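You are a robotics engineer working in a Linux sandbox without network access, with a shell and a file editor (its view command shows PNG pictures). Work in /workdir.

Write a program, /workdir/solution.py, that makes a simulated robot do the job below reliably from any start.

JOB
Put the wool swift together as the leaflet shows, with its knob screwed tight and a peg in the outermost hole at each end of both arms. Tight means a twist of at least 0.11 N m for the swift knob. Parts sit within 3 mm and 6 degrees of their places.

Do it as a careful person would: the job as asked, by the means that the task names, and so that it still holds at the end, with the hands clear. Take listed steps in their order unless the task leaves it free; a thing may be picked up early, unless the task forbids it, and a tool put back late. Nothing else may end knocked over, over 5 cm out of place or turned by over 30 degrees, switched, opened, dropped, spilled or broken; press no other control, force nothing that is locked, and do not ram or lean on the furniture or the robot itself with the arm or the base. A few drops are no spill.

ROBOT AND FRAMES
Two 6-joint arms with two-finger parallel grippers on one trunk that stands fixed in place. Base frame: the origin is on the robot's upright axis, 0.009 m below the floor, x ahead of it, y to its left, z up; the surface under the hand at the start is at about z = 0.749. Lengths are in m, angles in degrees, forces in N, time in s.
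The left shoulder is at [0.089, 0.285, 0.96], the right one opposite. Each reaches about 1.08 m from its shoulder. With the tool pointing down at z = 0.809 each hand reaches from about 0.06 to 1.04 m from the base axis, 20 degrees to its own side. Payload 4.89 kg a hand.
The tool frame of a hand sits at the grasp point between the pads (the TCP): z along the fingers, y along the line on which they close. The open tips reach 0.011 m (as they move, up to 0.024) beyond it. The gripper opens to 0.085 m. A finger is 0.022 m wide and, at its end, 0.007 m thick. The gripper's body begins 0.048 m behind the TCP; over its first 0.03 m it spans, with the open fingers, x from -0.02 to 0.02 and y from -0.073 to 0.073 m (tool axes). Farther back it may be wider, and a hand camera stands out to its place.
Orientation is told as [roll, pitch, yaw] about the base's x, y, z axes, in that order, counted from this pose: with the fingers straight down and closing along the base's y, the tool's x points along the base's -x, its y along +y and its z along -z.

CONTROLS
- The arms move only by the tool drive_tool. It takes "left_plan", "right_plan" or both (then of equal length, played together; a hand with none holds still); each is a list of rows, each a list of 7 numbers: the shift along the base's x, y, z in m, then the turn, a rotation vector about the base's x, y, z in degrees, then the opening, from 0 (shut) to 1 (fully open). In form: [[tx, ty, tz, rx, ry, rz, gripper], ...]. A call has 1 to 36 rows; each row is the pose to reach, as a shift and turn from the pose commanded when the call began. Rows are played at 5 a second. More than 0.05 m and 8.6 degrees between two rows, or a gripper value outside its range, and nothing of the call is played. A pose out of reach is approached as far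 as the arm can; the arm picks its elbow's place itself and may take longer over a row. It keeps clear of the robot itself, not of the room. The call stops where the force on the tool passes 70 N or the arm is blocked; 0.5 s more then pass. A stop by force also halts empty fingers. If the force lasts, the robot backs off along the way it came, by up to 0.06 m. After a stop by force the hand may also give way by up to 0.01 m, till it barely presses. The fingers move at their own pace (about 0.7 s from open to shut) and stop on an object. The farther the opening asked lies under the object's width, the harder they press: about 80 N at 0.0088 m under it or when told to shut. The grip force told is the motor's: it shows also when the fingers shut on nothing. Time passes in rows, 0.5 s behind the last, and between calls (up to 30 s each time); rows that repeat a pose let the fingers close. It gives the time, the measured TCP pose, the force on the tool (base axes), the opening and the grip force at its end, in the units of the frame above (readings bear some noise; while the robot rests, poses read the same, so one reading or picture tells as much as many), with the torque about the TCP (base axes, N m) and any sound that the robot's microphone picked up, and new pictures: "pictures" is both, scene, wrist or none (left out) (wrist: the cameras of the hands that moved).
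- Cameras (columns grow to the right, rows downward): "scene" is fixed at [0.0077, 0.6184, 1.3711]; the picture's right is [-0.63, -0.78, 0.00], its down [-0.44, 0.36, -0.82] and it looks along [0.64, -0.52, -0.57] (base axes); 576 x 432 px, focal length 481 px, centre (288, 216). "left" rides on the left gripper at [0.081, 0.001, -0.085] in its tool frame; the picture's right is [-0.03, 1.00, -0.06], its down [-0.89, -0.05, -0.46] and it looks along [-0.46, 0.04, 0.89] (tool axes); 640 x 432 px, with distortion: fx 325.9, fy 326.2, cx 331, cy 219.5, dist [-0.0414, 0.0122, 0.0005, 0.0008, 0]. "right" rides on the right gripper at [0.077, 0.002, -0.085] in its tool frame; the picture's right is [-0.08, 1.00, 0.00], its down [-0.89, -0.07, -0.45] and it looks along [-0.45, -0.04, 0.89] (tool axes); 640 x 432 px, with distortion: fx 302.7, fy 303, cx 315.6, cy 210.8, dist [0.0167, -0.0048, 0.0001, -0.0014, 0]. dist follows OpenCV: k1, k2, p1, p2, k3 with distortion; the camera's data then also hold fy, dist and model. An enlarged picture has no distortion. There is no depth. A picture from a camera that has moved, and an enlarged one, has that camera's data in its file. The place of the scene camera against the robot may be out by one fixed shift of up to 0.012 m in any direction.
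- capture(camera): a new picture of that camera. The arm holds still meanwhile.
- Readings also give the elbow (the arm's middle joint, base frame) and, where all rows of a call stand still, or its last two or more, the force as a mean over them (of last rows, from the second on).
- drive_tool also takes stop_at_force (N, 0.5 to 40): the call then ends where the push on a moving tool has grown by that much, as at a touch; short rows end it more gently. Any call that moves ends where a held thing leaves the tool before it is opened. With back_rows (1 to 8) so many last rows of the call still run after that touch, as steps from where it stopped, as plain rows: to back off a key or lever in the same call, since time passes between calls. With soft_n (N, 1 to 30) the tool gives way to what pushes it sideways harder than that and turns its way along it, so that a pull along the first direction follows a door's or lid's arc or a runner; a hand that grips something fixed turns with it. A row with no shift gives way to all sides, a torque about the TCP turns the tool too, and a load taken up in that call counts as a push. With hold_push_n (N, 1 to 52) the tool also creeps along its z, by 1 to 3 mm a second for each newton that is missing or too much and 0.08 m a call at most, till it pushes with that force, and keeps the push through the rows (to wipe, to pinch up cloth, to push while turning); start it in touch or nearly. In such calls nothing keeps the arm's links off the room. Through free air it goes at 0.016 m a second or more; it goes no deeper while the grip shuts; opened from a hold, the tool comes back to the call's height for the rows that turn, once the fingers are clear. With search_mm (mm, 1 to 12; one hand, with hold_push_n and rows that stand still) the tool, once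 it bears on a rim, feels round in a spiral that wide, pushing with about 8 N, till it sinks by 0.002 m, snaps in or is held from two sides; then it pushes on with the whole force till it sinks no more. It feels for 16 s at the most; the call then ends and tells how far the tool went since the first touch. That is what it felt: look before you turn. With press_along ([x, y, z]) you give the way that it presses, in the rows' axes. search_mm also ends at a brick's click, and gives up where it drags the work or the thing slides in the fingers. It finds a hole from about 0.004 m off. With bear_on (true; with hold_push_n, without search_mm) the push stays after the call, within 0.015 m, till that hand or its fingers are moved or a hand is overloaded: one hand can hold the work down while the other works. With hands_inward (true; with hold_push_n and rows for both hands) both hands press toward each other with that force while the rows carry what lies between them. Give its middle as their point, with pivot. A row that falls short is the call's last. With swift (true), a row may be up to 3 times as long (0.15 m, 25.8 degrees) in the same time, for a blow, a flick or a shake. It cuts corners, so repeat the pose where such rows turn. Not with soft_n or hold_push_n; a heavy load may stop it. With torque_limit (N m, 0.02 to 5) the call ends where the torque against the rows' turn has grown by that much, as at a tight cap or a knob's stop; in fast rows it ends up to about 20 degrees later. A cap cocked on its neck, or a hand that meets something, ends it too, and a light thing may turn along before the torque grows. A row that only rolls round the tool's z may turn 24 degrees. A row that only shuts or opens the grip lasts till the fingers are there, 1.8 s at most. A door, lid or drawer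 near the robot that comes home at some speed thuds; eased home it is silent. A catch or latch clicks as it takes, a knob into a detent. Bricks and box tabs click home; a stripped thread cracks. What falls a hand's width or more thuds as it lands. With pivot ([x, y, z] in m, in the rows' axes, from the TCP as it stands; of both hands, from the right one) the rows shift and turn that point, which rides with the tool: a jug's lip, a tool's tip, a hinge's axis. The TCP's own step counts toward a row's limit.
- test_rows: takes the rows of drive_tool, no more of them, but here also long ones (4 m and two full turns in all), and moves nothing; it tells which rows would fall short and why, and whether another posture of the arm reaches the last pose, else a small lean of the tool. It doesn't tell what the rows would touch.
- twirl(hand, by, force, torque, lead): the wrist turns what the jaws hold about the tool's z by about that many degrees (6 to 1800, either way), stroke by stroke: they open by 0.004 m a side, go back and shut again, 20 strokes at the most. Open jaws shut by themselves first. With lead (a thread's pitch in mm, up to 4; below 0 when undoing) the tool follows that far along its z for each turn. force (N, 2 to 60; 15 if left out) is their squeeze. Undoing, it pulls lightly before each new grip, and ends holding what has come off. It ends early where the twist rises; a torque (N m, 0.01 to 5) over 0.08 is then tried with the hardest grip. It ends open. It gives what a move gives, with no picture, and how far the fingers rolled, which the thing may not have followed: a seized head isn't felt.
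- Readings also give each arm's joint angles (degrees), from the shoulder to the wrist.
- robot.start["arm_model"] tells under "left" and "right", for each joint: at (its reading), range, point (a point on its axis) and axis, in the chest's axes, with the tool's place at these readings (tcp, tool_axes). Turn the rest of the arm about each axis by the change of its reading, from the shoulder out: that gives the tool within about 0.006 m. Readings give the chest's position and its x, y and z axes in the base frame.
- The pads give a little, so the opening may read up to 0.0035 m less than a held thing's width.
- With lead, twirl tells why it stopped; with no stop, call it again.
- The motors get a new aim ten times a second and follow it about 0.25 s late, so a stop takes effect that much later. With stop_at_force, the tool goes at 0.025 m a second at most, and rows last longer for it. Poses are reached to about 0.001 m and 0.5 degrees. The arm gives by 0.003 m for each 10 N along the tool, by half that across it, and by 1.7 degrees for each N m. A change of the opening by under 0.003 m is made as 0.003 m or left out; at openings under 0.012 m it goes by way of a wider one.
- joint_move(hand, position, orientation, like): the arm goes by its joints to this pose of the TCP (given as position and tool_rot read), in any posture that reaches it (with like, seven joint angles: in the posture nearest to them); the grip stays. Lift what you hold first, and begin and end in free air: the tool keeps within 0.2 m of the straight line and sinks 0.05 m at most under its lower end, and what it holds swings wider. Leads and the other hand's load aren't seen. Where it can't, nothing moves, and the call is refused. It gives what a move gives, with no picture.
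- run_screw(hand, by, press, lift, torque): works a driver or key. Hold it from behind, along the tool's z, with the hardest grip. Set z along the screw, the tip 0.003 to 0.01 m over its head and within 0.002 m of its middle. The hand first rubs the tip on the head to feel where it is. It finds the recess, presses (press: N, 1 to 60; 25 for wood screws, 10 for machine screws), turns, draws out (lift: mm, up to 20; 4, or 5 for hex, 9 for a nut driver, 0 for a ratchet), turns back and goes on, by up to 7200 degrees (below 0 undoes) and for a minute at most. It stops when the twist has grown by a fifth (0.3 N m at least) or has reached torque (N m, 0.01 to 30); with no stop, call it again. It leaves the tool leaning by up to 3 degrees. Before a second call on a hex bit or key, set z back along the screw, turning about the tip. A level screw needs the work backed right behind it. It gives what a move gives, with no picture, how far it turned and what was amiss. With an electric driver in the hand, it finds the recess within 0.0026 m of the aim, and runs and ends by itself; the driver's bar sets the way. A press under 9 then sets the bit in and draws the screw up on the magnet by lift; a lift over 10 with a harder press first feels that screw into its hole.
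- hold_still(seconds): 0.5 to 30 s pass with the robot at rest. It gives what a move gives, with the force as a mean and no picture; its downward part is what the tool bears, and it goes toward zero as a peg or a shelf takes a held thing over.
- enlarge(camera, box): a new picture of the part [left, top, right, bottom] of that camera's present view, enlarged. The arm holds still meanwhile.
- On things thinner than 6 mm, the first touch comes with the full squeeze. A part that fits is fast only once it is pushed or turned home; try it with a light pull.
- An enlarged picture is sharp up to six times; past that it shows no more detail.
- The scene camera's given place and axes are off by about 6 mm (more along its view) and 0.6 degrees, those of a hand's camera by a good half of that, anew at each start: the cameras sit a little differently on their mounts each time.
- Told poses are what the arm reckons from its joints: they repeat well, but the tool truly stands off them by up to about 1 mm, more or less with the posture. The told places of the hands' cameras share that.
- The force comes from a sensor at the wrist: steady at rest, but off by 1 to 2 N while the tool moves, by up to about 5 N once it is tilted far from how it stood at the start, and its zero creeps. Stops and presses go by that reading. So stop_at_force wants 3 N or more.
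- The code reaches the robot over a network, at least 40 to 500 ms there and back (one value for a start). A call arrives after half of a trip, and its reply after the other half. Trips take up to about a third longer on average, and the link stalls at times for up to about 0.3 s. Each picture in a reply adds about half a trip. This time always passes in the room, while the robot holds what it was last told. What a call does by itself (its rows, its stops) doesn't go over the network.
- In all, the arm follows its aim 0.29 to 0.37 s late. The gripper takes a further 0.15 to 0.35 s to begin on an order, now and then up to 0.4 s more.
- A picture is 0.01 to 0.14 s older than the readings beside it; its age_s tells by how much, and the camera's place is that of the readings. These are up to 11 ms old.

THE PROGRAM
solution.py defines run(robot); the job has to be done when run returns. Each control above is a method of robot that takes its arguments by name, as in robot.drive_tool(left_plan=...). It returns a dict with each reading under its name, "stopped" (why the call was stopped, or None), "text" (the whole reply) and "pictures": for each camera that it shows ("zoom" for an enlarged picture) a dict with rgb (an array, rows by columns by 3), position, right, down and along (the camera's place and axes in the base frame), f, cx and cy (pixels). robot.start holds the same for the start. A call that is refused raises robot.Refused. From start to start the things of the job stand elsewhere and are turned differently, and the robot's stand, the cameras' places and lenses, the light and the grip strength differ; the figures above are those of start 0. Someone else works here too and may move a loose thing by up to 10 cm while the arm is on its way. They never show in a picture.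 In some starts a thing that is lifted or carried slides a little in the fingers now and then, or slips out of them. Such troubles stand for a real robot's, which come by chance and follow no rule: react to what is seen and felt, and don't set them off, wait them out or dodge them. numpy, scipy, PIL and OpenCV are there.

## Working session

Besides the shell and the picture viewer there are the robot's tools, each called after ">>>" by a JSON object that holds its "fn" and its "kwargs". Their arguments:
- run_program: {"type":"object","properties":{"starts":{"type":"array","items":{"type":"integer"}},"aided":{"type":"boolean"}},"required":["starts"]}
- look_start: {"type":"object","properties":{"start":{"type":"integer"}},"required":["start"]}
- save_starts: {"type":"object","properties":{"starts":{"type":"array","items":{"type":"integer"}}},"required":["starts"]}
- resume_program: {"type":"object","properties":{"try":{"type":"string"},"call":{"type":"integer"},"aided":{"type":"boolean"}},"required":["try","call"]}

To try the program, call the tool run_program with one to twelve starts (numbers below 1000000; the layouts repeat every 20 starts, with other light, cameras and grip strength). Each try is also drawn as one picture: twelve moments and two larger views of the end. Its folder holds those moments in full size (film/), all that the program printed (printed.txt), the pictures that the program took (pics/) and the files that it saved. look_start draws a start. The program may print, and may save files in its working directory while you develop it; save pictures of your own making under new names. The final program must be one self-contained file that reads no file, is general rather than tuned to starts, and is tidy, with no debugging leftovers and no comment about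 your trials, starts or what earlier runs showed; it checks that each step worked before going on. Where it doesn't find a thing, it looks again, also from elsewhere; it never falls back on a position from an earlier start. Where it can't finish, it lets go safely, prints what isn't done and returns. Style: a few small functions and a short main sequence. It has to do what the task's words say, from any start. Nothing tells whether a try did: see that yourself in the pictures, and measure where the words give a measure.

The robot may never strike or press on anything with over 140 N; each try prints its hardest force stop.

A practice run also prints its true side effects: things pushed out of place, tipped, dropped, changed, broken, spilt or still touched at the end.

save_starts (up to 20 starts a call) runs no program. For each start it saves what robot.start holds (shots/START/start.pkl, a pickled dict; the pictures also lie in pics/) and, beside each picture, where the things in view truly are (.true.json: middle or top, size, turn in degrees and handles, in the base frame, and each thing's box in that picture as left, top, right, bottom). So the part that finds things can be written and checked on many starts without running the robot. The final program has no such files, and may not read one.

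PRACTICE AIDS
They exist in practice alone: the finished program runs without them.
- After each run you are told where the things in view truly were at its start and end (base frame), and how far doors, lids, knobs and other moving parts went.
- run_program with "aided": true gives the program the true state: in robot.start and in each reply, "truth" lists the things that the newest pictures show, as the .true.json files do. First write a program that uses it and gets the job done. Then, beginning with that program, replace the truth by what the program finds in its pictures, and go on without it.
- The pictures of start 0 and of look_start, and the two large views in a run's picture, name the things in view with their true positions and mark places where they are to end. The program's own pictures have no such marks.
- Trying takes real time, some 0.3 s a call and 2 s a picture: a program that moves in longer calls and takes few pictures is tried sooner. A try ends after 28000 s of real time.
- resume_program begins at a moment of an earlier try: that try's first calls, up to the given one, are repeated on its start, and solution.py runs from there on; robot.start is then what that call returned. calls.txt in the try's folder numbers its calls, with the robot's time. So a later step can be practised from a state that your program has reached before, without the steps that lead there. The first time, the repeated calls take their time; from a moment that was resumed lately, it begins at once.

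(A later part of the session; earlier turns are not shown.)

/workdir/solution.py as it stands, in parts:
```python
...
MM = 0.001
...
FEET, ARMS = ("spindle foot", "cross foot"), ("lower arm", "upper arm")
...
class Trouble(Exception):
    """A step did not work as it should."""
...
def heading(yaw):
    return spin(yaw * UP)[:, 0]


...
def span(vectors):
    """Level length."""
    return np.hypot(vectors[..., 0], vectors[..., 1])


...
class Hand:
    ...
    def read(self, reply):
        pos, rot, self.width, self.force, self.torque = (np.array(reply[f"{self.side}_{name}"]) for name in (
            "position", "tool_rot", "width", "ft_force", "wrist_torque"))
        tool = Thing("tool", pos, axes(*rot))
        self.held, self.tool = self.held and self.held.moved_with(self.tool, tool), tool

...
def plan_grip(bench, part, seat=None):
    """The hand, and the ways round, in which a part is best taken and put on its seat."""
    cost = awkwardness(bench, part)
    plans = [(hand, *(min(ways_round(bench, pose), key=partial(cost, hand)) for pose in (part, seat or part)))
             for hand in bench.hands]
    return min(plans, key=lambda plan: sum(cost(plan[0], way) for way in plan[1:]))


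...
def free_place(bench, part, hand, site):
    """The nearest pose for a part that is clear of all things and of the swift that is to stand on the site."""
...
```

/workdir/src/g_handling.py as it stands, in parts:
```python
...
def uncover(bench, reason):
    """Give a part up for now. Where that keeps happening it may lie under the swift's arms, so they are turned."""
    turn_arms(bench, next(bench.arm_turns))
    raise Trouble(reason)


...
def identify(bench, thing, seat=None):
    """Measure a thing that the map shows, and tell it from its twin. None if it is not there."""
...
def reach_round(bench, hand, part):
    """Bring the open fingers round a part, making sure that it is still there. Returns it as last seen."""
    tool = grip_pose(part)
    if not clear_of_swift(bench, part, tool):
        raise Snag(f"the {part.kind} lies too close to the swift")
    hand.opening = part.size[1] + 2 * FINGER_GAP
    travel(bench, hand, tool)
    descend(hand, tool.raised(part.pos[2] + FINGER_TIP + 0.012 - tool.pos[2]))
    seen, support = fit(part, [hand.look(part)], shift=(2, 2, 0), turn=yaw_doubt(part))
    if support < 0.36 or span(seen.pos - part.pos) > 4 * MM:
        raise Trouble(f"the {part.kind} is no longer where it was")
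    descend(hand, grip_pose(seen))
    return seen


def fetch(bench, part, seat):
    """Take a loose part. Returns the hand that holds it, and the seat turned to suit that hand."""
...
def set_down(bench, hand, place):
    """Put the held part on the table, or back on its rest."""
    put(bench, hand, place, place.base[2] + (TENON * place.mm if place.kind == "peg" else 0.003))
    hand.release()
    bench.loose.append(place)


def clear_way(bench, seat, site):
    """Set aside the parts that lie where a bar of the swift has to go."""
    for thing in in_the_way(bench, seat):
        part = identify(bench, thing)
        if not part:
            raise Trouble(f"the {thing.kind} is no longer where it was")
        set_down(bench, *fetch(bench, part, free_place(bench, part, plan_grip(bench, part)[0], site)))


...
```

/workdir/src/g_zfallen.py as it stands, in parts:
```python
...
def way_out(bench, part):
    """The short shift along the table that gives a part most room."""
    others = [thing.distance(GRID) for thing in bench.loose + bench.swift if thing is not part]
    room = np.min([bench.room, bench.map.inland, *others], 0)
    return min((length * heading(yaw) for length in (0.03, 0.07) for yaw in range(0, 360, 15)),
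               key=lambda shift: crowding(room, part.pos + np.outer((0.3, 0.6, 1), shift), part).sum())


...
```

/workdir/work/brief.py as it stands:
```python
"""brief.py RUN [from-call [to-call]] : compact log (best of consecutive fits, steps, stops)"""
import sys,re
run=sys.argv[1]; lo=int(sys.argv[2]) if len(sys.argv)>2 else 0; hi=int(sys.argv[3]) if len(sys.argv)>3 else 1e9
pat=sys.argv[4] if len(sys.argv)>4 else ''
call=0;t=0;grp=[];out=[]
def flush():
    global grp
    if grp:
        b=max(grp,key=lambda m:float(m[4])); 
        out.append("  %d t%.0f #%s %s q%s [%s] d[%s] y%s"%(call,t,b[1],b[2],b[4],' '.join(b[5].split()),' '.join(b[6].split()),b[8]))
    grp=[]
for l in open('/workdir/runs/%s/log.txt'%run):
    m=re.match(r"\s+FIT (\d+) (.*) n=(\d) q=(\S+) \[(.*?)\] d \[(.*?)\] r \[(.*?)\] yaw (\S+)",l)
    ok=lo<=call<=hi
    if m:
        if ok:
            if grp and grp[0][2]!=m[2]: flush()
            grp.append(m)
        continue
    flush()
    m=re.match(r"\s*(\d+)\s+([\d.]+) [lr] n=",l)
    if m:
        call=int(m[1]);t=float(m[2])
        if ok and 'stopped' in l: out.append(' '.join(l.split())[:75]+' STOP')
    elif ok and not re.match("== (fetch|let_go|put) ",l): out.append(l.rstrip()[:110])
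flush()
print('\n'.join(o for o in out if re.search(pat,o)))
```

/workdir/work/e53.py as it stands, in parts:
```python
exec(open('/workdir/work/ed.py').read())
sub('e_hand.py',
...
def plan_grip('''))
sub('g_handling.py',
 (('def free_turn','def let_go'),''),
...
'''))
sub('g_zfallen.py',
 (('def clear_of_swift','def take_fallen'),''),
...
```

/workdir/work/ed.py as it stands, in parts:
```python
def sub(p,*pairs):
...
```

>>> {"fn": "run_program", "kwargs": {"starts": [175,176,177,178,179,180,183,184], "aided": true}}

```text
start 175: the program ran to its end; ended at 1643 s after 825 calls; force stops 0; side effects: sw washer0 was dropped, not set down; picture: runs/070_start175/film.png
truly, at the start (base frame, m): 
truly, at the end (base frame, m): swift spindle foot middle [0.65, -0.047, 0.795], turned -144.0 degrees; swift cross foot middle [0.65, -0.047, 0.757], turned -54.0 degrees; swift spacer middle [0.651, -0.047, 0.785], turned 58.0 degrees; swift arm middle [0.65, -0.047, 0.816], turned -77.0 degrees; swift arm middle [0.65, -0.047, 0.816], turned -168.0 degrees; swift peg middle [0.571, -0.485, 0.812], turned -123.0 degrees; swift peg middle [0.54, -0.527, 0.812], turned 129.0 degrees; swift peg middle [0.509, -0.569, 0.812], turned -172.0 degrees; swift peg middle [0.479, -0.61, 0.812], turned -58.0 degrees; swift knob middle [0.686, -0.337, 0.758], turned -68.0 degrees; swift peg block middle [0.525, -0.548, 0.759], turned -126.0 degrees; washer rest middle [0.82, 0.07, 0.758], turned -91.0 degrees
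lower arm slipped out of fingers; [drag spacer True c237] fake spacer; 306 sound thud
(drop 3 c307 -> r,z,tilt [(226, 16, 0), (90, 0, 0)])
drop; 439 sound thud
(drop 6 c440 -> r,z,tilt [(89, 21, 180), (1, 56, 0)])
drop; [drag washer False c474] washer lies too close to swift; [drag washer False c508] washer lies too close to swift; no washer was seen; no washer was seen; [drag washer False c679] washer lies too close to swift; [drag washer False c713] washer lies too close to swift; [drag washer False c755] washer lies too close to swift; no washer was seen; Not done:
- fit the washer
- fit the knob
- tighten the knob
- set all four pegs
calls 825 real 1347 s cpu 202

start 176: the program ran to its end; ended at 1527 s after 828 calls; force stops 0; side effects: none; picture: runs/070_start176/film.png
truly, at the start (base frame, m): 
truly, at the end (base frame, m): swift spindle foot middle [0.642, -0.071, 0.794], turned 58.0 degrees; swift cross foot middle [0.642, -0.071, 0.758], turned -31.0 degrees; swift spacer middle [0.643, -0.071, 0.785], turned 146.0 degrees; swift arm middle [0.643, -0.071, 0.815], turned 103.0 degrees; swift arm middle [0.643, -0.071, 0.815], turned -167.0 degrees; swift washer middle [0.815, -0.088, 0.751], turned 5.0 degrees; swift peg middle [0.736, -0.392, 0.811], turned 24.0 degrees; swift peg middle [0.73, -0.442, 0.811], turned 165.0 degrees; swift peg middle [0.724, -0.492, 0.811], turned 148.0 degrees; swift peg middle [0.718, -0.542, 0.811], turned 51.0 degrees; swift knob middle [0.471, -0.224, 0.759], turned 91.0 degrees; swift peg block middle [0.727, -0.467, 0.76], turned -97.0 degrees; washer rest middle [0.76, 0.15, 0.759], turned -123.0 degrees; wool swift leaflet middle [0.986, -0.249, 0.872], turned -98.0 degrees
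[drag upper arm True c154] fake upper arm; [drag cross foot True c244] fake cross foot; 371 sound thud
(drop 3 c372 -> r,z,tilt [(281, 16, 0), (48, 20, 0)])
drop; (drop 6 c507 -> r,z,tilt [])
drop; [drag washer True c550] left hand met something on its way; 592 sound thud
(drop 6 c593 -> r,z,tilt [])
drop; [drag washer True c632] washer lies too close to swift; washer is no longer where it was; washer is no longer where it was; washer is no longer where it was; washer is no longer where it was; washer is no longer where it was; Not done:
- fit the washer
- fit the knob
- tighten the knob
- set all four pegs
calls 828 real 1078 s cpu 115

start 177: the program ran to its end; ended at 1380 s after 787 calls; force stops 0; side effects: sw washer0 was dropped, not set down; picture: runs/070_start177/film.png
truly, at the start (base frame, m): 
truly, at the end (base frame, m): swift spindle foot middle [0.656, -0.193, 0.788], turned 130.0 degrees; swift cross foot middle [0.656, -0.193, 0.75], turned 40.0 degrees; swift spacer middle [0.657, -0.193, 0.779], turned -52.0 degrees; swift arm middle [0.655, -0.193, 0.81], turned -178.0 degrees; swift arm middle [0.655, -0.193, 0.81], turned 93.0 degrees; swift washer middle [0.61, -0.238, 0.764], turned 142.0 degrees; swift peg middle [0.781, 0.004, 0.806], turned 168.0 degrees; swift peg middle [0.8, -0.045, 0.806], turned -37.0 degrees; swift peg middle [0.818, -0.095, 0.806], turned -118.0 degrees; swift peg middle [0.837, -0.144, 0.806], turned 69.0 degrees; swift knob middle [0.551, 0.008, 0.751], turned -162.0 degrees
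[drag spacer True c166] fake spacer; 237 sound thud
(drop 3 c238 -> r,z,tilt [])
drop; (drop 6 c397 -> r,z,tilt [(63, 78, 0), (1, 57, 180)])
drop; no washer was seen; (drop 6 c491 -> r,z,tilt [(65, 21, 0)])
drop; [drag washer False c525] washer lies too close to swift; [drag washer False c559] washer lies too close to swift; [drag washer False c604] washer lies too close to swift; [drag washer False c653] washer lies too close to swift; [drag washer False c691] washer lies too close to swift; [drag washer False c740] washer lies too close to swift; [drag washer False c774] washer lies too close to swift; Not done:
- fit the washer
- fit the knob
- tighten the knob
- set all four pegs
calls 787 real 1070 s cpu 157

start 178: the program ran to its end; ended at 1294 s after 582 calls; force stops 0; side effects: none; picture: runs/070_start178/film.png
truly, at the start (base frame, m): 
truly, at the end (base frame, m): swift spindle foot middle [0.61, -0.064, 0.796], turned -33.0 degrees; swift cross foot middle [0.61, -0.064, 0.758], turned -123.0 degrees; swift spacer middle [0.61, -0.064, 0.787], turned -26.0 degrees; swift arm middle [0.61, -0.065, 0.819], turned -168.0 degrees; swift arm middle [0.61, -0.065, 0.818], turned 102.0 degrees; swift washer middle [0.61, -0.064, 0.83], turned 54.0 degrees; swift peg middle [0.784, -0.211, 0.814], turned -31.0 degrees; swift peg middle [0.79, -0.264, 0.814], turned 133.0 degrees; swift peg middle [0.796, -0.317, 0.814], turned 115.0 degrees; swift peg middle [0.802, -0.371, 0.814], turned -63.0 degrees; swift knob middle [0.61, -0.064, 0.851], turned 115.0 degrees; swift peg block middle [0.793, -0.291, 0.759], turned -83.0 degrees
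(drop 3 c218 -> r,z,tilt [])
drop; (drop 6 c369 -> r,z,tilt [(113, 0, 0)])
drop; [drag washer True c407] washer lies too close to swift; washer is no longer where it was; (drop 6 c489 -> r,z,tilt [(70, 80, 0)])
drop; CRASH SystemError('stack done') [('run', 1619), ('assemble', 1609), ('tighten', 1727)]
calls 582 real 960 s cpu 68

start 179: the program ran to its end; ended at 1705 s after 818 calls; force stops 0; side effects: none; picture: runs/070_start179/film.png
truly, at the start (base frame, m): 
truly, at the end (base frame, m): swift spindle foot middle [0.585, -0.193, 0.785], turned 41.0 degrees; swift cross foot middle [0.585, -0.193, 0.751], turned 131.0 degrees; swift spacer middle [0.585, -0.193, 0.777], turned 83.0 degrees; swift arm middle [0.584, -0.193, 0.805], turned -112.0 degrees; swift arm middle [0.584, -0.193, 0.805], turned 157.0 degrees; swift washer middle [0.553, -0.141, 0.763], turned 22.0 degrees; swift peg middle [0.716, -0.409, 0.801], turned 81.0 degrees; swift peg middle [0.741, -0.449, 0.801], turned -179.0 degrees; swift peg middle [0.766, -0.49, 0.801], turned -123.0 degrees; swift peg middle [0.791, -0.53, 0.801], turned -40.0 degrees; swift knob middle [0.708, -0.334, 0.752], turned -151.0 degrees; washer rest middle [0.755, 0.248, 0.751], turned -65.0 degrees; swift peg block middle [0.754, -0.47, 0.752], turned -59.0 degrees
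[drag spacer True c167] fake spacer; 240 sound thud
(drop 3 c241 -> r,z,tilt [(492, 15, 0), (129, -1, 0)])
drop; (drop 6 c376 -> r,z,tilt [(60, 18, 180), (1, 51, 0)])
drop; [drag washer False c410] washer lies too close to swift; [drag washer False c444] washer lies too close to swift; no washer was seen; [drag washer False c547] washer lies too close to swift; no washer was seen; no washer was seen; [drag washer False c702] washer lies too close to swift; no washer was seen; [drag washer False c805] washer lies too close to swift; Not done:
- fit the washer
- fit the knob
- tighten the knob
- set all four pegs
calls 818 real 1424 s cpu 198

start 180: the program ran to its end; ended at 1534 s after 766 calls; force stops 0; side effects: sw washer0 was dropped, not set down; picture: runs/070_start180/film.png
truly, at the start (base frame, m): swift spindle foot middle [0.688, 0.1, 0.794], turned -26.0 degrees; swift cross foot middle [0.519, -0.234, 0.759], turned -66.0 degrees; swift spacer middle [0.565, 0.293, 0.765], turned -63.0 degrees; swift arm middle [0.518, 0.228, 0.757], turned -87.0 degrees; swift arm middle [0.431, 0.226, 0.757], turned -77.0 degrees; swift washer middle [0.67, 0.458, 0.767], turned 47.0 degrees; swift washer middle [0.713, 0.418, 0.767], turned -151.0 degrees; swift peg middle [0.72, -0.071, 0.81], turned 72.0 degrees; swift peg middle [0.742, -0.115, 0.81], turned 171.0 degrees; swift peg middle [0.764, -0.159, 0.81], turned 30.0 degrees; swift peg middle [0.785, -0.202, 0.81], turned -33.0 degrees; swift knob middle [0.448, -0.024, 0.76], turned -113.0 degrees; washer rest middle [0.691, 0.438, 0.759], turned -43.0 degrees; swift peg block middle [0.753, -0.137, 0.76], turned -64.0 degrees
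truly, at the end (base frame, m): swift spindle foot middle [0.584, -0.217, 0.794], turned -66.0 degrees; swift cross foot middle [0.584, -0.217, 0.759], turned -156.0 degrees; swift spacer middle [0.585, -0.218, 0.785], turned -117.0 degrees; swift arm middle [0.584, -0.217, 0.814], turned 169.0 degrees; swift arm middle [0.584, -0.217, 0.814], turned -100.0 degrees; swift washer middle [0.644, -0.194, 0.771], turned 11.0 degrees; swift peg middle [0.72, -0.071, 0.81], turned 72.0 degrees; swift peg middle [0.742, -0.115, 0.81], turned 171.0 degrees; swift peg middle [0.764, -0.159, 0.81], turned 30.0 degrees; swift peg middle [0.785, -0.202, 0.81], turned -33.0 degrees; swift knob middle [0.448, -0.024, 0.76], turned -113.0 degrees; washer rest middle [0.691, 0.438, 0.759], turned -43.0 degrees; swift peg block middle [0.753, -0.137, 0.76], turned -64.0 degrees
[drag spacer True c140] fake spacer; 210 sound thud
(drop 3 c211 -> r,z,tilt [(110, 0, 0)])
drop; [drag upper arm True c335] fake upper arm; 406 sound thud
(drop 6 c407 -> r,z,tilt [(63, 19, 0)])
drop; [drag washer False c441] washer lies too close to swift; [drag washer False c475] washer lies too close to swift; [drag washer False c527] washer lies too close to swift; no washer was seen; [drag washer False c618] washer lies too close to swift; [drag washer False c658] washer lies too close to swift; [drag washer False c709] washer lies too close to swift; [drag washer False c760] washer lies too close to swift; Not done:
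- fit the washer
- fit the knob
- tighten the knob
- set all four pegs
calls 766 real 1167 s cpu 160

start 183: the program ran to its end; ended at 1290 s after 756 calls; force stops 1, the hardest at 70 N; side effects: none; picture: runs/070_start183/film.png
truly, at the start (base frame, m): 
truly, at the end (base frame, m): swift spindle foot middle [0.609, -0.2, 0.79], turned 78.0 degrees; swift cross foot middle [0.609, -0.2, 0.754], turned 169.0 degrees; swift spacer middle [0.609, -0.2, 0.781], turned 148.0 degrees; swift arm middle [0.609, -0.2, 0.811], turned 126.0 degrees; swift arm middle [0.609, -0.2, 0.811], turned -145.0 degrees; swift washer middle [0.609, -0.2, 0.821], turned -45.0 degrees; swift peg middle [0.82, -0.184, 0.806], turned 66.0 degrees; swift peg middle [0.815, -0.234, 0.806], turned 100.0 degrees; swift peg middle [0.81, -0.284, 0.806], turned 90.0 degrees; swift peg middle [0.806, -0.334, 0.806], turned -138.0 degrees; swift knob middle [0.609, -0.2, 0.843], turned 145.0 degrees; swift peg block middle [0.813, -0.259, 0.755], turned -95.0 degrees
174 sound thud
(drop 3 c175 -> r,z,tilt [])
drop; left hand was blocked; washer is no longer where it was; washer is no longer where it was; washer is no longer where it was; washer is no longer where it was; 533 sound thud
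(drop 6 c534 -> r,z,tilt [(91, 19, 0)])
drop; [drag washer False c568] washer lies too close to swift; [drag washer False c602] washer lies too close to swift; (drop 6 c652 -> r,z,tilt [(83, 74, 0)])
drop; CRASH SystemError('stack done') [('run', 1619), ('assemble', 1609), ('tighten', 1727)]
calls 756 real 1080 s cpu 95

start 184: the program ran to its end; ended at 1701 s after 847 calls; force stops 0; side effects: none; picture: runs/070_start184/film.png
truly, at the start (base frame, m): 
truly, at the end (base frame, m): 
[drag knob True c102] fake knob; knob is no longer where it was; [drag upper arm True c245] fake upper arm; Trouble: the cross foot slipped out of the fingers.
cross foot does not sit in its pla; 497 sound thud
(drop 3 c498 -> r,z,tilt [])
drop; knob is no longer where it was; knob is no longer where it was; knob is no longer where it was; knob is no longer where it was; knob is no longer where it was; knob is no longer where it was; knob is no longer where it was; Not done:
- fit the upper arm
- fit the washer
- fit the knob
- tighten the knob
- set all four pegs
calls 847 real 1172 s cpu 139
```

```bash
cd /workdir; python work/brief.py 070_start184 498 660 | cut -c1-130 | tail -50; grep "TRUTH swift knob" runs/070_start184/log.txt
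```

```text
  MAP washer [0.479  0.002  0.7396] yaw 0
  MAP knob [ 0.6169 -0.052   0.7569] yaw 4
== add_part call 528
== locate washer washer call 528
  531 t1113 #127 washer q0.91 [0.4804 0.0038 0.7396] d[1.4 1.8 -0.] y0.0
  534 t1122 #128 washer q0.94 [0.4803 0.0037 0.7396] d[-0. -0.1 0.] y-30.0
  539 t1131 #129 spindle q0.89 [0.5687 0.0485 0.8283] d[-0. -0. 0.] y155.5
  541 t1133 #130 spindle q0.98 [0.5687 0.0485 0.8283] d[-0. 0. 0.] y155.5
  544 t1138 #132 washer q0.82 [0.5692 0.0488 0.8633] d[0.2 0.4 -0.2] y-39.8
550 1150.4 l n=20 [0.5684 0.0484 0.8128] [-0.1, 0.0, -39.3] w31.9 F [1.8 0. STOP
== inspect washer left call 551
  555 t1159 #134 washer q0.87 [0.5685 0.0485 0.7943] d[-0.2 -0.1 -0.4] y-39.5
== turn_arms call 556
== add_part call 556
== locate lower arm lower arm call 556
  559 t1167 #135 lower arm q0.51 [0.6084 0.4323 0.7506] d[1.3 -0.4 -0.2] y88.3
  559 t1167 #136 upper arm q0.97 [0.6084 0.432 0.7505] d[1.1 -0.4 -0.3] y88.3
  563 t1172 #137 lower arm q0.86 [0.5314 0.3586 0.7507] d[-0.4 -1.4 -0.1] y90.0
  563 t1172 #138 upper arm q0.55 [0.5314 0.3566 0.7507] d[-2.3 -1.4 -0.1] y90.0
  566 t1180 #139 lower arm q0.88 [0.5312 0.359 0.7507] d[0.5 0.2 0.] y90.0
  571 t1192 #140 spindle q0.92 [0.5685 0.0487 0.8283] d[0.2 -0.1 0.] y155.5
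  573 t1194 #141 spindle q0.98 [0.5684 0.0487 0.8283] d[0.3 -0.1 0.] y155.5
  576 t1200 #144 lower arm q0.85 [0.5674 0.0483 0.8733] d[-0.8 0. -1.3] y20.1
581 1208.5 l n=18 [0.6103 0.0644 0.8471] [0.1, 0.1, 20.7] w32.5 F [1.1 1. 0 STOP
582 1209.9 l n=11 [0.6104 0.0643 0.847 ] [0.1, 0.3, 20.6] w32.5 F [ 1.8 0.6 STOP
  584 t1213 #147 lower arm q0.82 [0.5686 0.0484 0.8734] d[0.1 0. -0.8] y21.1
590 1223.1 l n=18 [0.6102 0.0652 0.8472] [0.1, 0.1, 21.6] w32.5 F [ 1.6 0.7 STOP
591 1226.0 l n=11 [0.6101 0.065 0.8246] [0.1, 0.2, 21.6] w32.5 F [1.4 0.8 0 STOP
== inspect lower arm left call 592
  596 t1234 #149 lower arm q0.71 [0.5693 0.0489 0.8106] d[0.8 -0.1 -0.4] y21.4
== turn_arms call 597
== add_part call 597
== locate upper arm upper arm call 597
  600 t1240 #150 lower arm q0.52 [0.6085 0.4321 0.751] d[0.1 -0.1 0.6] y88.3
  600 t1240 #151 upper arm q0.99 [0.6085 0.4319 0.7509] d[-0.2 -0.1 0.4] y88.3
  606 t1254 #153 knob q0.24 [0.6186 -0.05 0.7574] d[2.4 1. 0.5] y25.1
!! TROUBLE in add_part the knob is no longer where it was
== survey 0 call 609
  MAP lower arm [0.5702 0.0493 0.8106] yaw 22
  MAP upper arm [0.608  0.431  0.7508] yaw 88
  MAP peg block [ 0.6692 -0.2144  0.7579] yaw 52
  MAP washer [0.791  0.384  0.7396] yaw 0
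  MAP knob [0.5492 0.1    0.7569] yaw -2
== add_part call 637
== locate upper arm upper arm call 637
  640 t1314 #155 lower arm q0.49 [0.6086 0.4325 0.7503] d[1.5 -0.5 -0.5] y88.3
  640 t1314 #156 upper arm q0.90 [0.6085 0.4321 0.7502] d[1.1 -0.6 -0.5] y88.3
  644 t1323 #157 knob q0.08 [0.551 0.0996 0.7573] d[1.8 -0.4 0.4] y-1.7
!! TROUBLE in add_part the knob is no longer where it was
== survey 0.04 call 647
```

```bash
cd /workdir && python work/brief.py 070_start176 625 715 | cut -c1-130; echo; python work/brief.py 070_start183 172 300 | cut -c1-130
```

```text
  626 t1177 #132 washer q0.68 [0.748 -0.0868 0.7525] d[3. 1.2 -0.3] y0.0
== drag washer [0.07 0.   0.  ]
      TRUTH swift washer [0.748, -0.088, 0.75] 5.0 180 [0.748, 0.753]
631 1192.2 r n=8 [ 0.7483 -0.0873 0.7768] [0.0, -0.2, -75.1] w0.0 F [-0.5 0 STOP
      TRUTH swift washer [0.815, -0.087, 0.75] 5.0 180 [0.748, 0.753]
!! TROUBLE in fetch the washer lies too close to the swift
!! TROUBLE in add_part the washer lies too close to the swift
== survey 0.04 call 634
      TRUTH swift washer [0.815, -0.088, 0.751] 5.0 180 [0.748, 0.753]
  MAP lower arm [ 0.6415 -0.0703  0.8233] yaw 13
  MAP peg block [ 0.7262 -0.4662  0.7708] yaw 84
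  MAP washer [ 0.811  -0.088   0.7528] yaw -0
  MAP knob [ 0.4689 -0.222   0.7698] yaw 4
== add_part call 662
== locate washer washer call 662
  666 t1250 #134 washer q0.88 [0.8147 -0.0867 0.7526] d[3.7 1.3 -0.2] y0.0
  669 t1258 #135 washer q0.12 [0.815 -0.087 0.7526] d[0.3 0.1 0.] y-60.0
!! TROUBLE in fetch the washer is no longer where it was
!! TROUBLE in add_part the washer is no longer where it was
== survey -0.04 call 672
  MAP lower arm [ 0.6408 -0.0715  0.8233] yaw 103
  MAP peg block [ 0.7262 -0.4662  0.7708] yaw 83
  MAP washer [ 0.811  -0.09    0.7528] yaw 2
  MAP knob [ 0.4689 -0.222   0.7698] yaw 4
== add_part call 700
== locate washer washer call 700
  704 t1313 #137 washer q0.88 [0.8146 -0.0864 0.7526] d[3.6 3.6 -0.2] y0.0
  707 t1321 #138 washer q0.11 [0.8148 -0.0868 0.7526] d[0.4 -0. 0.] y-60.0
!! TROUBLE in fetch the washer is no longer where it was
!! TROUBLE in add_part the washer is no longer where it was
== survey 0.02 call 710

   SOUND thud
DROP
!! TROUBLE in add_part drop
== survey 0.04 call 177
  MAP lower arm [0.5299 0.2514 0.7605] yaw 81
  MAP upper arm [0.6182 0.3093 0.7605] yaw 78
  MAP peg block [ 0.802  -0.2599  0.7675] yaw 86
  MAP washer [0.723  0.39   0.7496] yaw 2
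  MAP washer [ 0.641  -0.114   0.7496] yaw 1
  MAP knob [0.7871 0.218  0.7665] yaw 4
== add_part call 205
== locate washer washer call 205
  208 t365 #55 washer q0.36 [0.6387 -0.1121 0.7683] d[-2.2 1.9 2.8] y1.4
  214 t376 #57 washer q0.94 [0.7218 0.3909 0.7644] d[-1.2 1. -1.1] y1.9
  217 t384 #59 washer q0.95 [0.7217 0.3911 0.7644] d[0.1 0.2 0.] y76.9
  222 t394 #60 spindle q0.97 [0.6077 -0.2001 0.8368] d[-0.9 0.6 0.] y79.9
  224 t396 #61 spindle q0.97 [0.6078 -0.1993 0.8368] d[-0.1 0.7 0.] y79.9
  227 t400 #63 washer q0.87 [0.6084 -0.199 0.8722] d[0.3 -0.1 0.7] y5.0
236 415.5 l n=20 [ 0.608 -0.1998 0.8215] [0.0, 0.3, 5.0] w32.0 F [-0.3 0.2  STOP
== inspect washer left call 237
  241 t422 #65 washer q0.88 [0.6084 -0.1997 0.803] d[0.3 -0.1 0.1] y4.9
== turn_arms call 242
== add_part call 242
== locate lower arm lower arm call 242
  245 t428 #66 lower arm q0.53 [0.5307 0.2506 0.7599] d[-0.7 -0.9 -0.6] y81.0
  245 t428 #67 upper arm q0.97 [0.5306 0.2503 0.7598] d[-0.9 -0.9 -0.7] y81.0
  249 t432 #68 lower arm q0.82 [0.6198 0.3082 0.7596] d[-0.7 -1.8 -0.9] y78.2
  249 t432 #69 upper arm q0.53 [0.621 0.3141 0.7596] d[5.2 -1.8 -0.9] y78.2
  252 t440 #70 lower arm q0.84 [0.6198 0.3084 0.7596] d[0.1 0.1 0.] y78.2
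  257 t451 #71 spindle q0.93 [0.6082 -0.1993 0.8357] d[0.4 -0.1 0.] y79.9
  259 t453 #72 spindle q0.97 [0.608 -0.1998 0.8357] d[-0.1 0. 0.] y79.9
  262 t458 #76 lower arm q0.85 [0.6089 -0.1985 0.882] d[-0.4 0.1 9.8] y-55.4
270 471.4 l n=18 [ 0.6325 -0.2349 0.8298] [0.0, -0.1, -54.9] w32.0 F [ 0.3  STOP
== inspect lower arm left call 271
  275 t478 #77 lower arm q0.73 [0.608 -0.1999 0.8188] d[0.3 -0.4 -0.5] y-55.0
== turn_arms call 276
== add_part call 276
== locate upper arm upper arm call 276
  281 t493 #78 lower arm q0.56 [0.531 0.2508 0.7618] d[0.6 -0.3 2.] y81.0
  281 t493 #79 upper arm q0.99 [0.531 0.2505 0.7618] d[0.3 -0.3 1.9] y81.0
  284 t501 #80 upper arm q1.00 [0.5308 0.2504 0.7618] d[-0.1 0.2 0.] y81.0
== drag upper arm [0.07 0.   0.  ]
291 523.2 l n=8 [0.5377 0.2926 0.7838] [0.1, 0.0, -0.1] w0.0 F [-0.2 0.1 0. STOP
      TRUTH swift spindle foot [0.608, -0.199, 0.79] 80.0 0 [0.744, 0.836]
      TRUTH swift cross foot [0.608, -0.199, 0.754] 170.0 180 [0.744, 0.764]
      TRUTH swift spacer [0.608, -0.199, 0.781] 149.0 0 [0.764, 0.798]
      TRUTH swift arm [0.608, -0.2, 0.811] 125.0 0 [0.803, 0.819]
      TRUTH swift arm [0.554, 0.252, 0.752] -103.0 180 [0.744, 0.76]
      TRUTH swift washer [0.608, -0.199, 0.8] 99.0 0 [0.798, 0.803]
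      TRUTH swift washer [0.638, -0.113, 0.766] -62.0 0 [0.764, 0.769]
      TRUTH swift peg [0.82, -0.184, 0.806] 66.0 0 [0.752, 0.861]
      TRUTH swift peg [0.815, -0.234, 0.806] 100.0 0 [0.752, 0.861]
      TRUTH swift peg [0.81, -0.284, 0.806] 90.0 0 [0.752, 0.861]
      TRUTH swift peg [0.806, -0.334, 0.806] -138.0 0 [0.752, 0.861]
      TRUTH swift knob [0.787, 0.217, 0.755] -9.0 0 [0.744, 0.766]
      TRUTH washer rest [0.716, 0.362, 0.754] -101.0 0 [0.744, 0.765]
292 526.3 l n=16 [0.5872 0.2927 0.7837] [0.1, 0.4, -0.1] w0.0 F [-0.1 0. 1. STOP
!! TROUBLE in fetch the left hand was blocked
!! TROUBLE in add_part the left hand was blocked
== survey -0.04 call 294
```

```bash
cd /workdir; grep -n "^ *29[0-3] " runs/070_start183/log.txt | cut -c1-260; grep -n "^ *292\b" runs/070_start183/calls.txt | cut -c1-400; python work/brief.py 070_start183 320 440 "washer|TROUBLE" | cut -c1-130 | head -30; grep "TRUTH swift knob" runs/070_start184/log.txt | head
```

```text
337: 290  520.7 l n=23 [0.5383 0.2929 0.8003] [0.1, 0.1, -0.1] w0.0 F [-0.1  0.3  0.6] Tz 0.0 {'stop_at_force': 5} 
338: 291  523.2 l n=8 [0.5377 0.2926 0.7838] [0.1, 0.0, -0.1] w0.0 F [-0.2  0.1  0.8] Tz 0.0 {'stop_at_force': 5} stopped in row 8 (left hand): the force on the tool changed by as much as was asked; the commanded pose now li
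352: 292  526.3 l n=16 [0.5872 0.2927 0.7837] [0.1, 0.4, -0.1] w0.0 F [-0.1  0.   1.4] Tz 0.0 {'hold_push_n': 5, 'press_along': [0, 0, -1]} stopped in row 13 (left hand): the force on the tool passed its limit at 70 N (the readings are from after the
356: 293  527.8 l n=4 [0.5872 0.2927 0.7838] [0.1, 0.3, -0.1] w0.0 F [0.  0.  0.3] Tz 0.0  
292:292 526.3 s drive_tool
  MAP washer [ 0.639  -0.104   0.7496] yaw 1
  329 t584 #83 washer q0.37 [0.6381 -0.1116 0.7671] d[-1.1 -7.6 1.6] y0.9
!! TROUBLE in add_part the washer is no longer where it was
  MAP washer [ 0.641  -0.116   0.7496] yaw -4
  367 t642 #87 washer q0.40 [0.6382 -0.1121 0.7679] d[-3. 3.7 2.4] y-3.6
!! TROUBLE in add_part the washer is no longer where it was
  MAP washer [ 0.639  -0.106   0.7496] yaw 1
  405 t700 #91 washer q0.38 [0.6377 -0.1119 0.7671] d[-1.4 -5.9 1.6] y1.0
!! TROUBLE in add_part the washer is no longer where it was
  MAP washer [ 0.641  -0.116   0.7496] yaw 3
```

```bash
cd /workdir && python - <<'E'
exec(open('work/ed.py').read())
sub('g_zfallen.py', ('''    return min((length * heading(yaw) for length in (0.03, 0.07) for yaw in range(0, 360, 15)),
''','''    length = 0.07 if part.kind == "washer" else 0.025
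    return min((length * heading(yaw) for yaw in range(0, 360, 15)),
'''))
sub('g_handling.py',
 ('''    if support < 0.36 or span(seen.pos - part.pos) > 4 * MM:
        raise Trouble(f"the {part.kind} is no longer where it was")
''','''    if support < 0.36 or span(seen.pos - part.pos) > 4 * MM:
        uncover(bench, f"the {part.kind} is no longer seen where it was")
'''),
 ('''        part = identify(bench, thing)
        if not part:
            raise Trouble(f"the {thing.kind} is no longer where it was")
        set_down(bench, *fetch(bench, part, free_place(bench, part, plan_grip(bench, part)[0], site)))
''','''        if part := identify(bench, thing):
            set_down(bench, *fetch(bench, part, free_place(bench, part, plan_grip(bench, part)[0], site)))
        elif seat.kind in FEET:
            raise Trouble(f"the {thing.kind} is no longer where it was")
'''))
E
sh final.sh; python work/names.py; grep -n -i "truth\|practice\|pickle\|open(\|log(" solution.py; sed -n '/^def reach_round/,/^def check_hold/p' solution.py; cp -r src work/src_071; cp solution.py work/solution_071.py
```

```text
1631 solution.py
0
undefined set()
unused {'run'} {'_', '_eye'}
long []
386:    colours = np.log(sample(view.rgb, pixels) + np.float32(8))
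def reach_round(bench, hand, part):
    """Bring the open fingers round a part, making sure that it is still there. Returns it as last seen."""
    tool = grip_pose(part)
    if not clear_of_swift(bench, part, tool):
        raise Snag(f"the {part.kind} lies too close to the swift")
    hand.opening = part.size[1] + 2 * FINGER_GAP
    travel(bench, hand, tool)
    descend(hand, tool.raised(part.pos[2] + FINGER_TIP + 0.012 - tool.pos[2]))
    seen, support = fit(part, [hand.look(part)], shift=(2, 2, 0), turn=yaw_doubt(part))
    if support < 0.36 or span(seen.pos - part.pos) > 4 * MM:
        uncover(bench, f"the {part.kind} is no longer seen where it was")
    descend(hand, grip_pose(seen))
    return seen


def fetch(bench, part, seat):
    """Take a loose part. Returns the hand that holds it, and the seat turned to suit that hand."""
    hand, way, seat = plan_grip(bench, part, seat)
    try:
        hand.shut_on(reach_round(bench, hand, way))
    except Snag as snag:
        if not drag_clear(bench, part):
            uncover(bench, snag)
        raise
    bench.forget(part)
    if bench.is_low(part):
        bench.taken_from = hand.held
    else:
        ease_out(hand)
    return hand, seat


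def check_hold(hand):
```

>>> {"fn": "run_program", "kwargs": {"starts": [187,188,189,190,191,192,193,194,195,196,197,198]}}

```text
start 187: the simulator could not run this start; take another

start 188: the simulator could not run this start; take another

start 189: the simulator could not run this start; take another

start 190: the simulator could not run this start; take another

start 191: the simulator could not run this start; take another

start 192: the simulator could not run this start; take another

start 193: the simulator could not run this start; take another

start 194: the simulator could not run this start; take another

start 195: the simulator could not run this start; take another

start 196: the simulator could not run this start; take another

start 197: the simulator could not run this start; take another

start 198: the simulator could not run this start; take another
```

```bash
cd /workdir; ls -d runs/07[1-9]* 2>/dev/null; for d in $(ls -d runs/071* 2>/dev/null | head -2); do ls -la $d; cat $d/printed.txt 2>/dev/null | head; done; df -h /workdir /tmp; du -sh runs; free -g | head -2; ls -la solution.py
```

```text
Filesystem      Size  Used Avail Use% Mounted on
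/dev/vda        252G   23G   59G  29% /
/dev/vda        252G   23G   59G  29% /
21G	runs
               total        used        free      shared  buff/cache   available
Mem:               3           0           3           0           0           3
-rw-r--r-- 1 agent agent 75752 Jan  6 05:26 solution.py
```

>>> {"fn": "run_program", "kwargs": {"starts": [199,200]}}

```text
start 199: the program ran to its end; ended at 1306 s after 674 calls; force stops 0; side effects: none; picture: runs/072_start199/film.png
truly, at the start (base frame, m): 
truly, at the end (base frame, m): swift spindle foot middle [0.586, -0.192, 0.785], turned 40.0 degrees; swift cross foot middle [0.586, -0.192, 0.751], turned 131.0 degrees; swift spacer middle [0.586, -0.192, 0.777], turned 70.0 degrees; swift arm middle [0.586, -0.192, 0.805], turned -94.0 degrees; swift arm middle [0.586, -0.192, 0.805], turned 176.0 degrees; swift washer middle [0.586, -0.192, 0.815], turned -150.0 degrees; swift peg middle [0.599, -0.012, 0.85], turned 105.0 degrees; swift peg middle [0.767, -0.204, 0.85], turned -63.0 degrees; swift peg middle [0.405, -0.181, 0.85], turned -8.0 degrees; swift peg middle [0.573, -0.373, 0.85], turned -17.0 degrees; swift knob middle [0.586, -0.192, 0.829], turned 23.0 degrees; washer rest middle [0.755, 0.248, 0.751], turned -65.0 degrees
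Trouble: the lower arm slipped out of the fingers.
Trouble: the lower arm does not sit in its place.

start 200: the program ran to its end; ended at 1644 s after 898 calls; force stops 0; side effects: none; picture: runs/072_start200/film.png
truly, at the start (base frame, m): swift spindle foot middle [0.688, 0.1, 0.794], turned -26.0 degrees; swift cross foot middle [0.519, -0.234, 0.759], turned -66.0 degrees; swift spacer middle [0.565, 0.293, 0.765], turned -63.0 degrees; swift arm middle [0.518, 0.228, 0.757], turned -87.0 degrees; swift arm middle [0.431, 0.226, 0.757], turned -77.0 degrees; swift washer middle [0.67, 0.458, 0.767], turned 47.0 degrees; swift washer middle [0.713, 0.418, 0.767], turned -151.0 degrees; swift peg middle [0.72, -0.071, 0.81], turned 72.0 degrees; swift peg middle [0.742, -0.115, 0.81], turned 171.0 degrees; swift peg middle [0.764, -0.159, 0.81], turned 30.0 degrees; swift peg middle [0.785, -0.202, 0.81], turned -33.0 degrees; swift knob middle [0.448, -0.024, 0.76], turned -113.0 degrees; washer rest middle [0.691, 0.438, 0.759], turned -43.0 degrees; swift peg block middle [0.753, -0.137, 0.76], turned -64.0 degrees; wool swift leaflet middle [0.933, 0.201, 0.889], turned -77.0 degrees
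truly, at the end (base frame, m): swift spindle foot middle [0.587, -0.208, 0.794], turned -68.0 degrees; swift cross foot middle [0.587, -0.208, 0.759], turned 23.0 degrees; swift spacer middle [0.587, -0.208, 0.785], turned -125.0 degrees; swift arm middle [0.586, -0.207, 0.814], turned 158.0 degrees; swift arm middle [0.586, -0.207, 0.814], turned -112.0 degrees; swift washer middle [0.587, -0.208, 0.824], turned 8.0 degrees; swift peg middle [0.414, -0.136, 0.861], turned -97.0 degrees; swift peg middle [0.759, -0.279, 0.861], turned -110.0 degrees; swift peg middle [0.657, -0.035, 0.861], turned 41.0 degrees; swift peg middle [0.516, -0.379, 0.861], turned -103.0 degrees; swift knob middle [0.587, -0.208, 0.839], turned 87.0 degrees; washer rest middle [0.691, 0.438, 0.759], turned -43.0 degrees; swift peg block middle [0.753, -0.137, 0.76], turned -64.0 degrees; wool swift leaflet middle [0.933, 0.201, 0.889], turned -77.0 degrees
Trouble: the peg slipped out of the fingers.
Trouble: the peg slipped out of the fingers.
```

>>> {"fn": "run_program", "kwargs": {"starts": [201,202,203,204,205,206,207,208,209,210]}}

```text
start 201: the program ran to its end; ended at 1641 s after 816 calls; force stops 0; side effects: none; picture: runs/073_start201/film.png
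truly, at the start (base frame, m): 
truly, at the end (base frame, m): swift spindle foot middle [0.602, -0.231, 0.795], turned 132.0 degrees; swift cross foot middle [0.602, -0.231, 0.756], turned -137.0 degrees; swift spacer middle [0.603, -0.231, 0.785], turned -12.0 degrees; swift arm middle [0.602, -0.231, 0.817], turned 178.0 degrees; swift arm middle [0.602, -0.231, 0.817], turned 88.0 degrees; swift washer middle [0.602, -0.231, 0.828], turned 55.0 degrees; swift peg middle [0.399, -0.223, 0.868], turned -167.0 degrees; swift peg middle [0.611, -0.028, 0.868], turned -28.0 degrees; swift peg middle [0.594, -0.435, 0.868], turned 146.0 degrees; swift peg middle [0.806, -0.239, 0.868], turned 14.0 degrees; swift knob middle [0.602, -0.231, 0.844], turned -78.0 degrees; washer rest middle [0.713, 0.467, 0.757], turned -109.0 degrees
Trouble: the arm end was not seen where it should be.
Trouble: the lower arm slipped out of the fingers.
Trouble: the lower arm does not sit in its place.
Trouble: the knob does not sit in its place.

start 202: the program ran to its end; ended at 1491 s after 724 calls; force stops 0; side effects: none; picture: runs/073_start202/film.png
truly, at the start (base frame, m): 
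truly, at the end (base frame, m): swift spindle foot middle [0.683, -0.143, 0.797], turned 123.0 degrees; swift cross foot middle [0.683, -0.142, 0.758], turned 34.0 degrees; swift spacer middle [0.683, -0.143, 0.787], turned 66.0 degrees; swift arm middle [0.683, -0.142, 0.819], turned -10.0 degrees; swift arm middle [0.683, -0.143, 0.819], turned 79.0 degrees; swift washer middle [0.683, -0.143, 0.83], turned 37.0 degrees; swift peg middle [0.885, -0.179, 0.871], turned -86.0 degrees; swift peg middle [0.645, -0.344, 0.87], turned -130.0 degrees; swift peg middle [0.721, 0.059, 0.87], turned 170.0 degrees; swift peg middle [0.481, -0.105, 0.871], turned 103.0 degrees; swift knob middle [0.683, -0.143, 0.847], turned 42.0 degrees; swift peg block middle [0.823, -0.358, 0.76], turned -121.0 degrees; washer rest middle [0.874, 0.321, 0.759], turned -109.0 degrees
Trouble: the cross foot is no longer seen where it was.
Trouble: the lower arm slipped out of the fingers.
Trouble: the lower arm does not sit in its place.

start 203: the program ran to its end; ended at 1328 s after 661 calls; force stops 0; side effects: none; picture: runs/073_start203/film.png
truly, at the start (base frame, m): 
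truly, at the end (base frame, m): swift spindle foot middle [0.611, -0.198, 0.79], turned 79.0 degrees; swift cross foot middle [0.611, -0.198, 0.754], turned 170.0 degrees; swift spacer middle [0.611, -0.197, 0.781], turned -150.0 degrees; swift arm middle [0.611, -0.198, 0.811], turned 126.0 degrees; swift arm middle [0.612, -0.197, 0.811], turned -144.0 degrees; swift washer middle [0.611, -0.198, 0.821], turned 81.0 degrees; swift peg middle [0.765, -0.085, 0.858], turned -45.0 degrees; swift peg middle [0.458, -0.31, 0.858], turned -11.0 degrees; swift peg middle [0.499, -0.045, 0.858], turned 152.0 degrees; swift peg middle [0.724, -0.351, 0.858], turned -40.0 degrees; swift knob middle [0.611, -0.198, 0.836], turned 60.0 degrees; washer rest middle [0.716, 0.362, 0.754], turned -101.0 degrees; swift peg block middle [0.813, -0.259, 0.755], turned -95.0 degrees
Trouble: the washer slipped out of the fingers.
Trouble: the washer does not sit in its place.

start 204: the program ran to its end; ended at 1261 s after 648 calls; force stops 0; side effects: none; picture: runs/073_start204/film.png
truly, at the start (base frame, m): 
truly, at the end (base frame, m): swift spindle foot middle [0.547, 0.001, 0.782], turned -40.0 degrees; swift cross foot middle [0.546, 0.001, 0.745], turned 50.0 degrees; swift spacer middle [0.547, 0.001, 0.772], turned -60.0 degrees; swift arm middle [0.547, 0.0, 0.803], turned -175.0 degrees; swift arm middle [0.547, 0.001, 0.803], turned 95.0 degrees; swift washer middle [0.546, 0.001, 0.813], turned 71.0 degrees; swift washer middle [0.547, 0.0, 0.792], turned -132.0 degrees; swift peg middle [0.529, 0.194, 0.851], turned 142.0 degrees; swift peg middle [0.353, -0.018, 0.851], turned 138.0 degrees; swift peg middle [0.74, 0.018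, 0.851], turned -9.0 degrees; swift peg middle [0.565, -0.193, 0.851], turned -157.0 degrees; swift knob middle [0.547, 0.001, 0.829], turned -31.0 degrees; swift peg block middle [0.67, -0.213, 0.746], turned -128.0 degrees; washer rest middle [0.797, 0.355, 0.745], turned -77.0 degrees

start 205: the program ran to its end; ended at 1139 s after 629 calls; force stops 0; side effects: none; picture: runs/073_start205/film.png
truly, at the start (base frame, m): 
truly, at the end (base frame, m): swift spindle foot middle [0.604, -0.12, 0.777], turned -176.0 degrees; swift cross foot middle [0.604, -0.12, 0.744], turned 95.0 degrees; swift spacer middle [0.604, -0.12, 0.769], turned 127.0 degrees; swift arm middle [0.604, -0.12, 0.797], turned -130.0 degrees; swift arm middle [0.604, -0.12, 0.796], turned -40.0 degrees; swift washer middle [0.604, -0.12, 0.806], turned 178.0 degrees; swift peg middle [0.718, 0.015, 0.841], turned -114.0 degrees; swift peg middle [0.739, -0.235, 0.841], turned 17.0 degrees; swift peg middle [0.469, -0.006, 0.841], turned 111.0 degrees; swift peg middle [0.49, -0.256, 0.841], turned 144.0 degrees; swift knob middle [0.604, -0.12, 0.82], turned -90.0 degrees; washer rest middle [0.853, 0.154, 0.744], turned -97.0 degrees
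Trouble: the knob is no longer seen where it was.

start 206: the program ran to its end; ended at 1522 s after 664 calls; force stops 0; side effects: none; picture: runs/073_start206/film.png
truly, at the start (base frame, m): 
truly, at the end (base frame, m): swift spindle foot middle [0.636, -0.019, 0.79], turned -130.0 degrees; swift cross foot middle [0.636, -0.019, 0.753], turned 140.0 degrees; swift spacer middle [0.636, -0.019, 0.781], turned 69.0 degrees; swift arm middle [0.636, -0.018, 0.811], turned 95.0 degrees; swift arm middle [0.636, -0.018, 0.811], turned -175.0 degrees; swift washer middle [0.636, -0.019, 0.821], turned -103.0 degrees; swift washer middle [0.636, -0.019, 0.8], turned 75.0 degrees; swift peg middle [0.654, -0.211, 0.859], turned -168.0 degrees; swift peg middle [0.829, 0.0, 0.859], turned -171.0 degrees; swift peg middle [0.444, -0.037, 0.859], turned -127.0 degrees; swift peg middle [0.619, 0.174, 0.859], turned 61.0 degrees; swift knob middle [0.636, -0.019, 0.837], turned 52.0 degrees; washer rest middle [0.851, 0.446, 0.754], turned -77.0 degrees

start 207: the program ran to its end; ended at 1293 s after 662 calls; force stops 0; side effects: none; picture: runs/073_start207/film.png
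truly, at the start (base frame, m): 
truly, at the end (base frame, m): swift spindle foot middle [0.659, -0.112, 0.789], turned 136.0 degrees; swift cross foot middle [0.659, -0.112, 0.752], turned -133.0 degrees; swift arm middle [0.66, -0.112, 0.81], turned -178.0 degrees; swift arm middle [0.66, -0.112, 0.81], turned -88.0 degrees; swift washer middle [0.66, -0.112, 0.82], turned 40.0 degrees; swift washer middle [0.66, -0.112, 0.799], turned 15.0 degrees; swift peg middle [0.852, -0.105, 0.858], turned -168.0 degrees; swift peg middle [0.667, -0.304, 0.858], turned 177.0 degrees; swift peg middle [0.653, 0.08, 0.858], turned -171.0 degrees; swift peg middle [0.468, -0.12, 0.858], turned 176.0 degrees; swift knob middle [0.659, -0.112, 0.836], turned -177.0 degrees; washer rest middle [0.78, 0.394, 0.753], turned -58.0 degrees
Trouble: the spacer is no longer seen where it was.

start 208: the program ran to its end; ended at 1419 s after 687 calls; force stops 0; side effects: none; picture: runs/073_start208/film.png
truly, at the start (base frame, m): 
truly, at the end (base frame, m): swift spindle foot middle [0.618, -0.096, 0.783], turned -38.0 degrees; swift cross foot middle [0.618, -0.096, 0.749], turned -127.0 degrees; swift spacer middle [0.619, -0.096, 0.775], turned 39.0 degrees; swift arm middle [0.618, -0.096, 0.803], turned 8.0 degrees; swift arm middle [0.618, -0.096, 0.803], turned 98.0 degrees; swift washer middle [0.619, -0.096, 0.813], turned -111.0 degrees; swift washer middle [0.618, -0.096, 0.793], turned 64.0 degrees; swift peg middle [0.799, -0.072, 0.849], turned 75.0 degrees; swift peg middle [0.643, -0.276, 0.848], turned 91.0 degrees; swift peg middle [0.593, 0.084, 0.848], turned 69.0 degrees; swift peg middle [0.438, -0.121, 0.849],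 turned -69.0 degrees; swift knob middle [0.618, -0.096, 0.828], turned -103.0 degrees; washer rest middle [0.699, 0.369, 0.749], turned -140.0 degrees; swift peg block middle [0.8, -0.213, 0.75], turned -84.0 degrees

start 209: the program ran to its end; ended at 1429 s after 666 calls; force stops 0; side effects: none; picture: runs/073_start209/film.png
truly, at the start (base frame, m): 
truly, at the end (base frame, m): swift spindle foot middle [0.666, -0.136, 0.779], turned 162.0 degrees; swift cross foot middle [0.666, -0.136, 0.742], turned 72.0 degrees; swift spacer middle [0.667, -0.136, 0.77], turned -12.0 degrees; swift arm middle [0.666, -0.136, 0.801], turned -153.0 degrees; swift arm middle [0.666, -0.136, 0.801], turned -63.0 degrees; swift washer middle [0.666, -0.136, 0.812], turned 65.0 degrees; swift washer middle [0.666, -0.136, 0.79], turned 96.0 degrees; swift peg middle [0.843, -0.046, 0.85], turned 139.0 degrees; swift peg middle [0.757, -0.312, 0.85], turned 24.0 degrees; swift peg middle [0.576, 0.04, 0.85], turned 12.0 degrees; swift peg middle [0.491, -0.226, 0.85], turned -113.0 degrees; swift knob middle [0.666, -0.136, 0.827], turned -20.0 degrees; washer rest middle [0.792, 0.195, 0.742], turned -97.0 degrees; swift peg block middle [0.837, -0.408, 0.743], turned -116.0 degrees

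start 210: the program ran to its end; ended at 1372 s after 699 calls; force stops 0; side effects: none; picture: runs/073_start210/film.png
truly, at the start (base frame, m): 
truly, at the end (base frame, m): swift spindle foot middle [0.66, -0.135, 0.779], turned 127.0 degrees; swift cross foot middle [0.66, -0.135, 0.742], turned -142.0 degrees; swift spacer middle [0.66, -0.135, 0.77], turned -100.0 degrees; swift arm middle [0.659, -0.135, 0.801], turned 172.0 degrees; swift arm middle [0.659, -0.135, 0.801], turned -98.0 degrees; swift washer middle [0.66, -0.135, 0.812], turned -122.0 degrees; swift peg middle [0.855, -0.162, 0.85], turned 6.0 degrees; swift peg middle [0.687, 0.061, 0.85], turned -128.0 degrees; swift peg middle [0.633, -0.331, 0.85], turned -47.0 degrees; swift peg middle [0.464, -0.108, 0.85], turned 26.0 degrees; swift knob middle [0.66, -0.135, 0.827], turned -157.0 degrees; swift peg block middle [0.744, -0.401, 0.743], turned -91.0 degrees
Trouble: the knob is no longer seen where it was.
```

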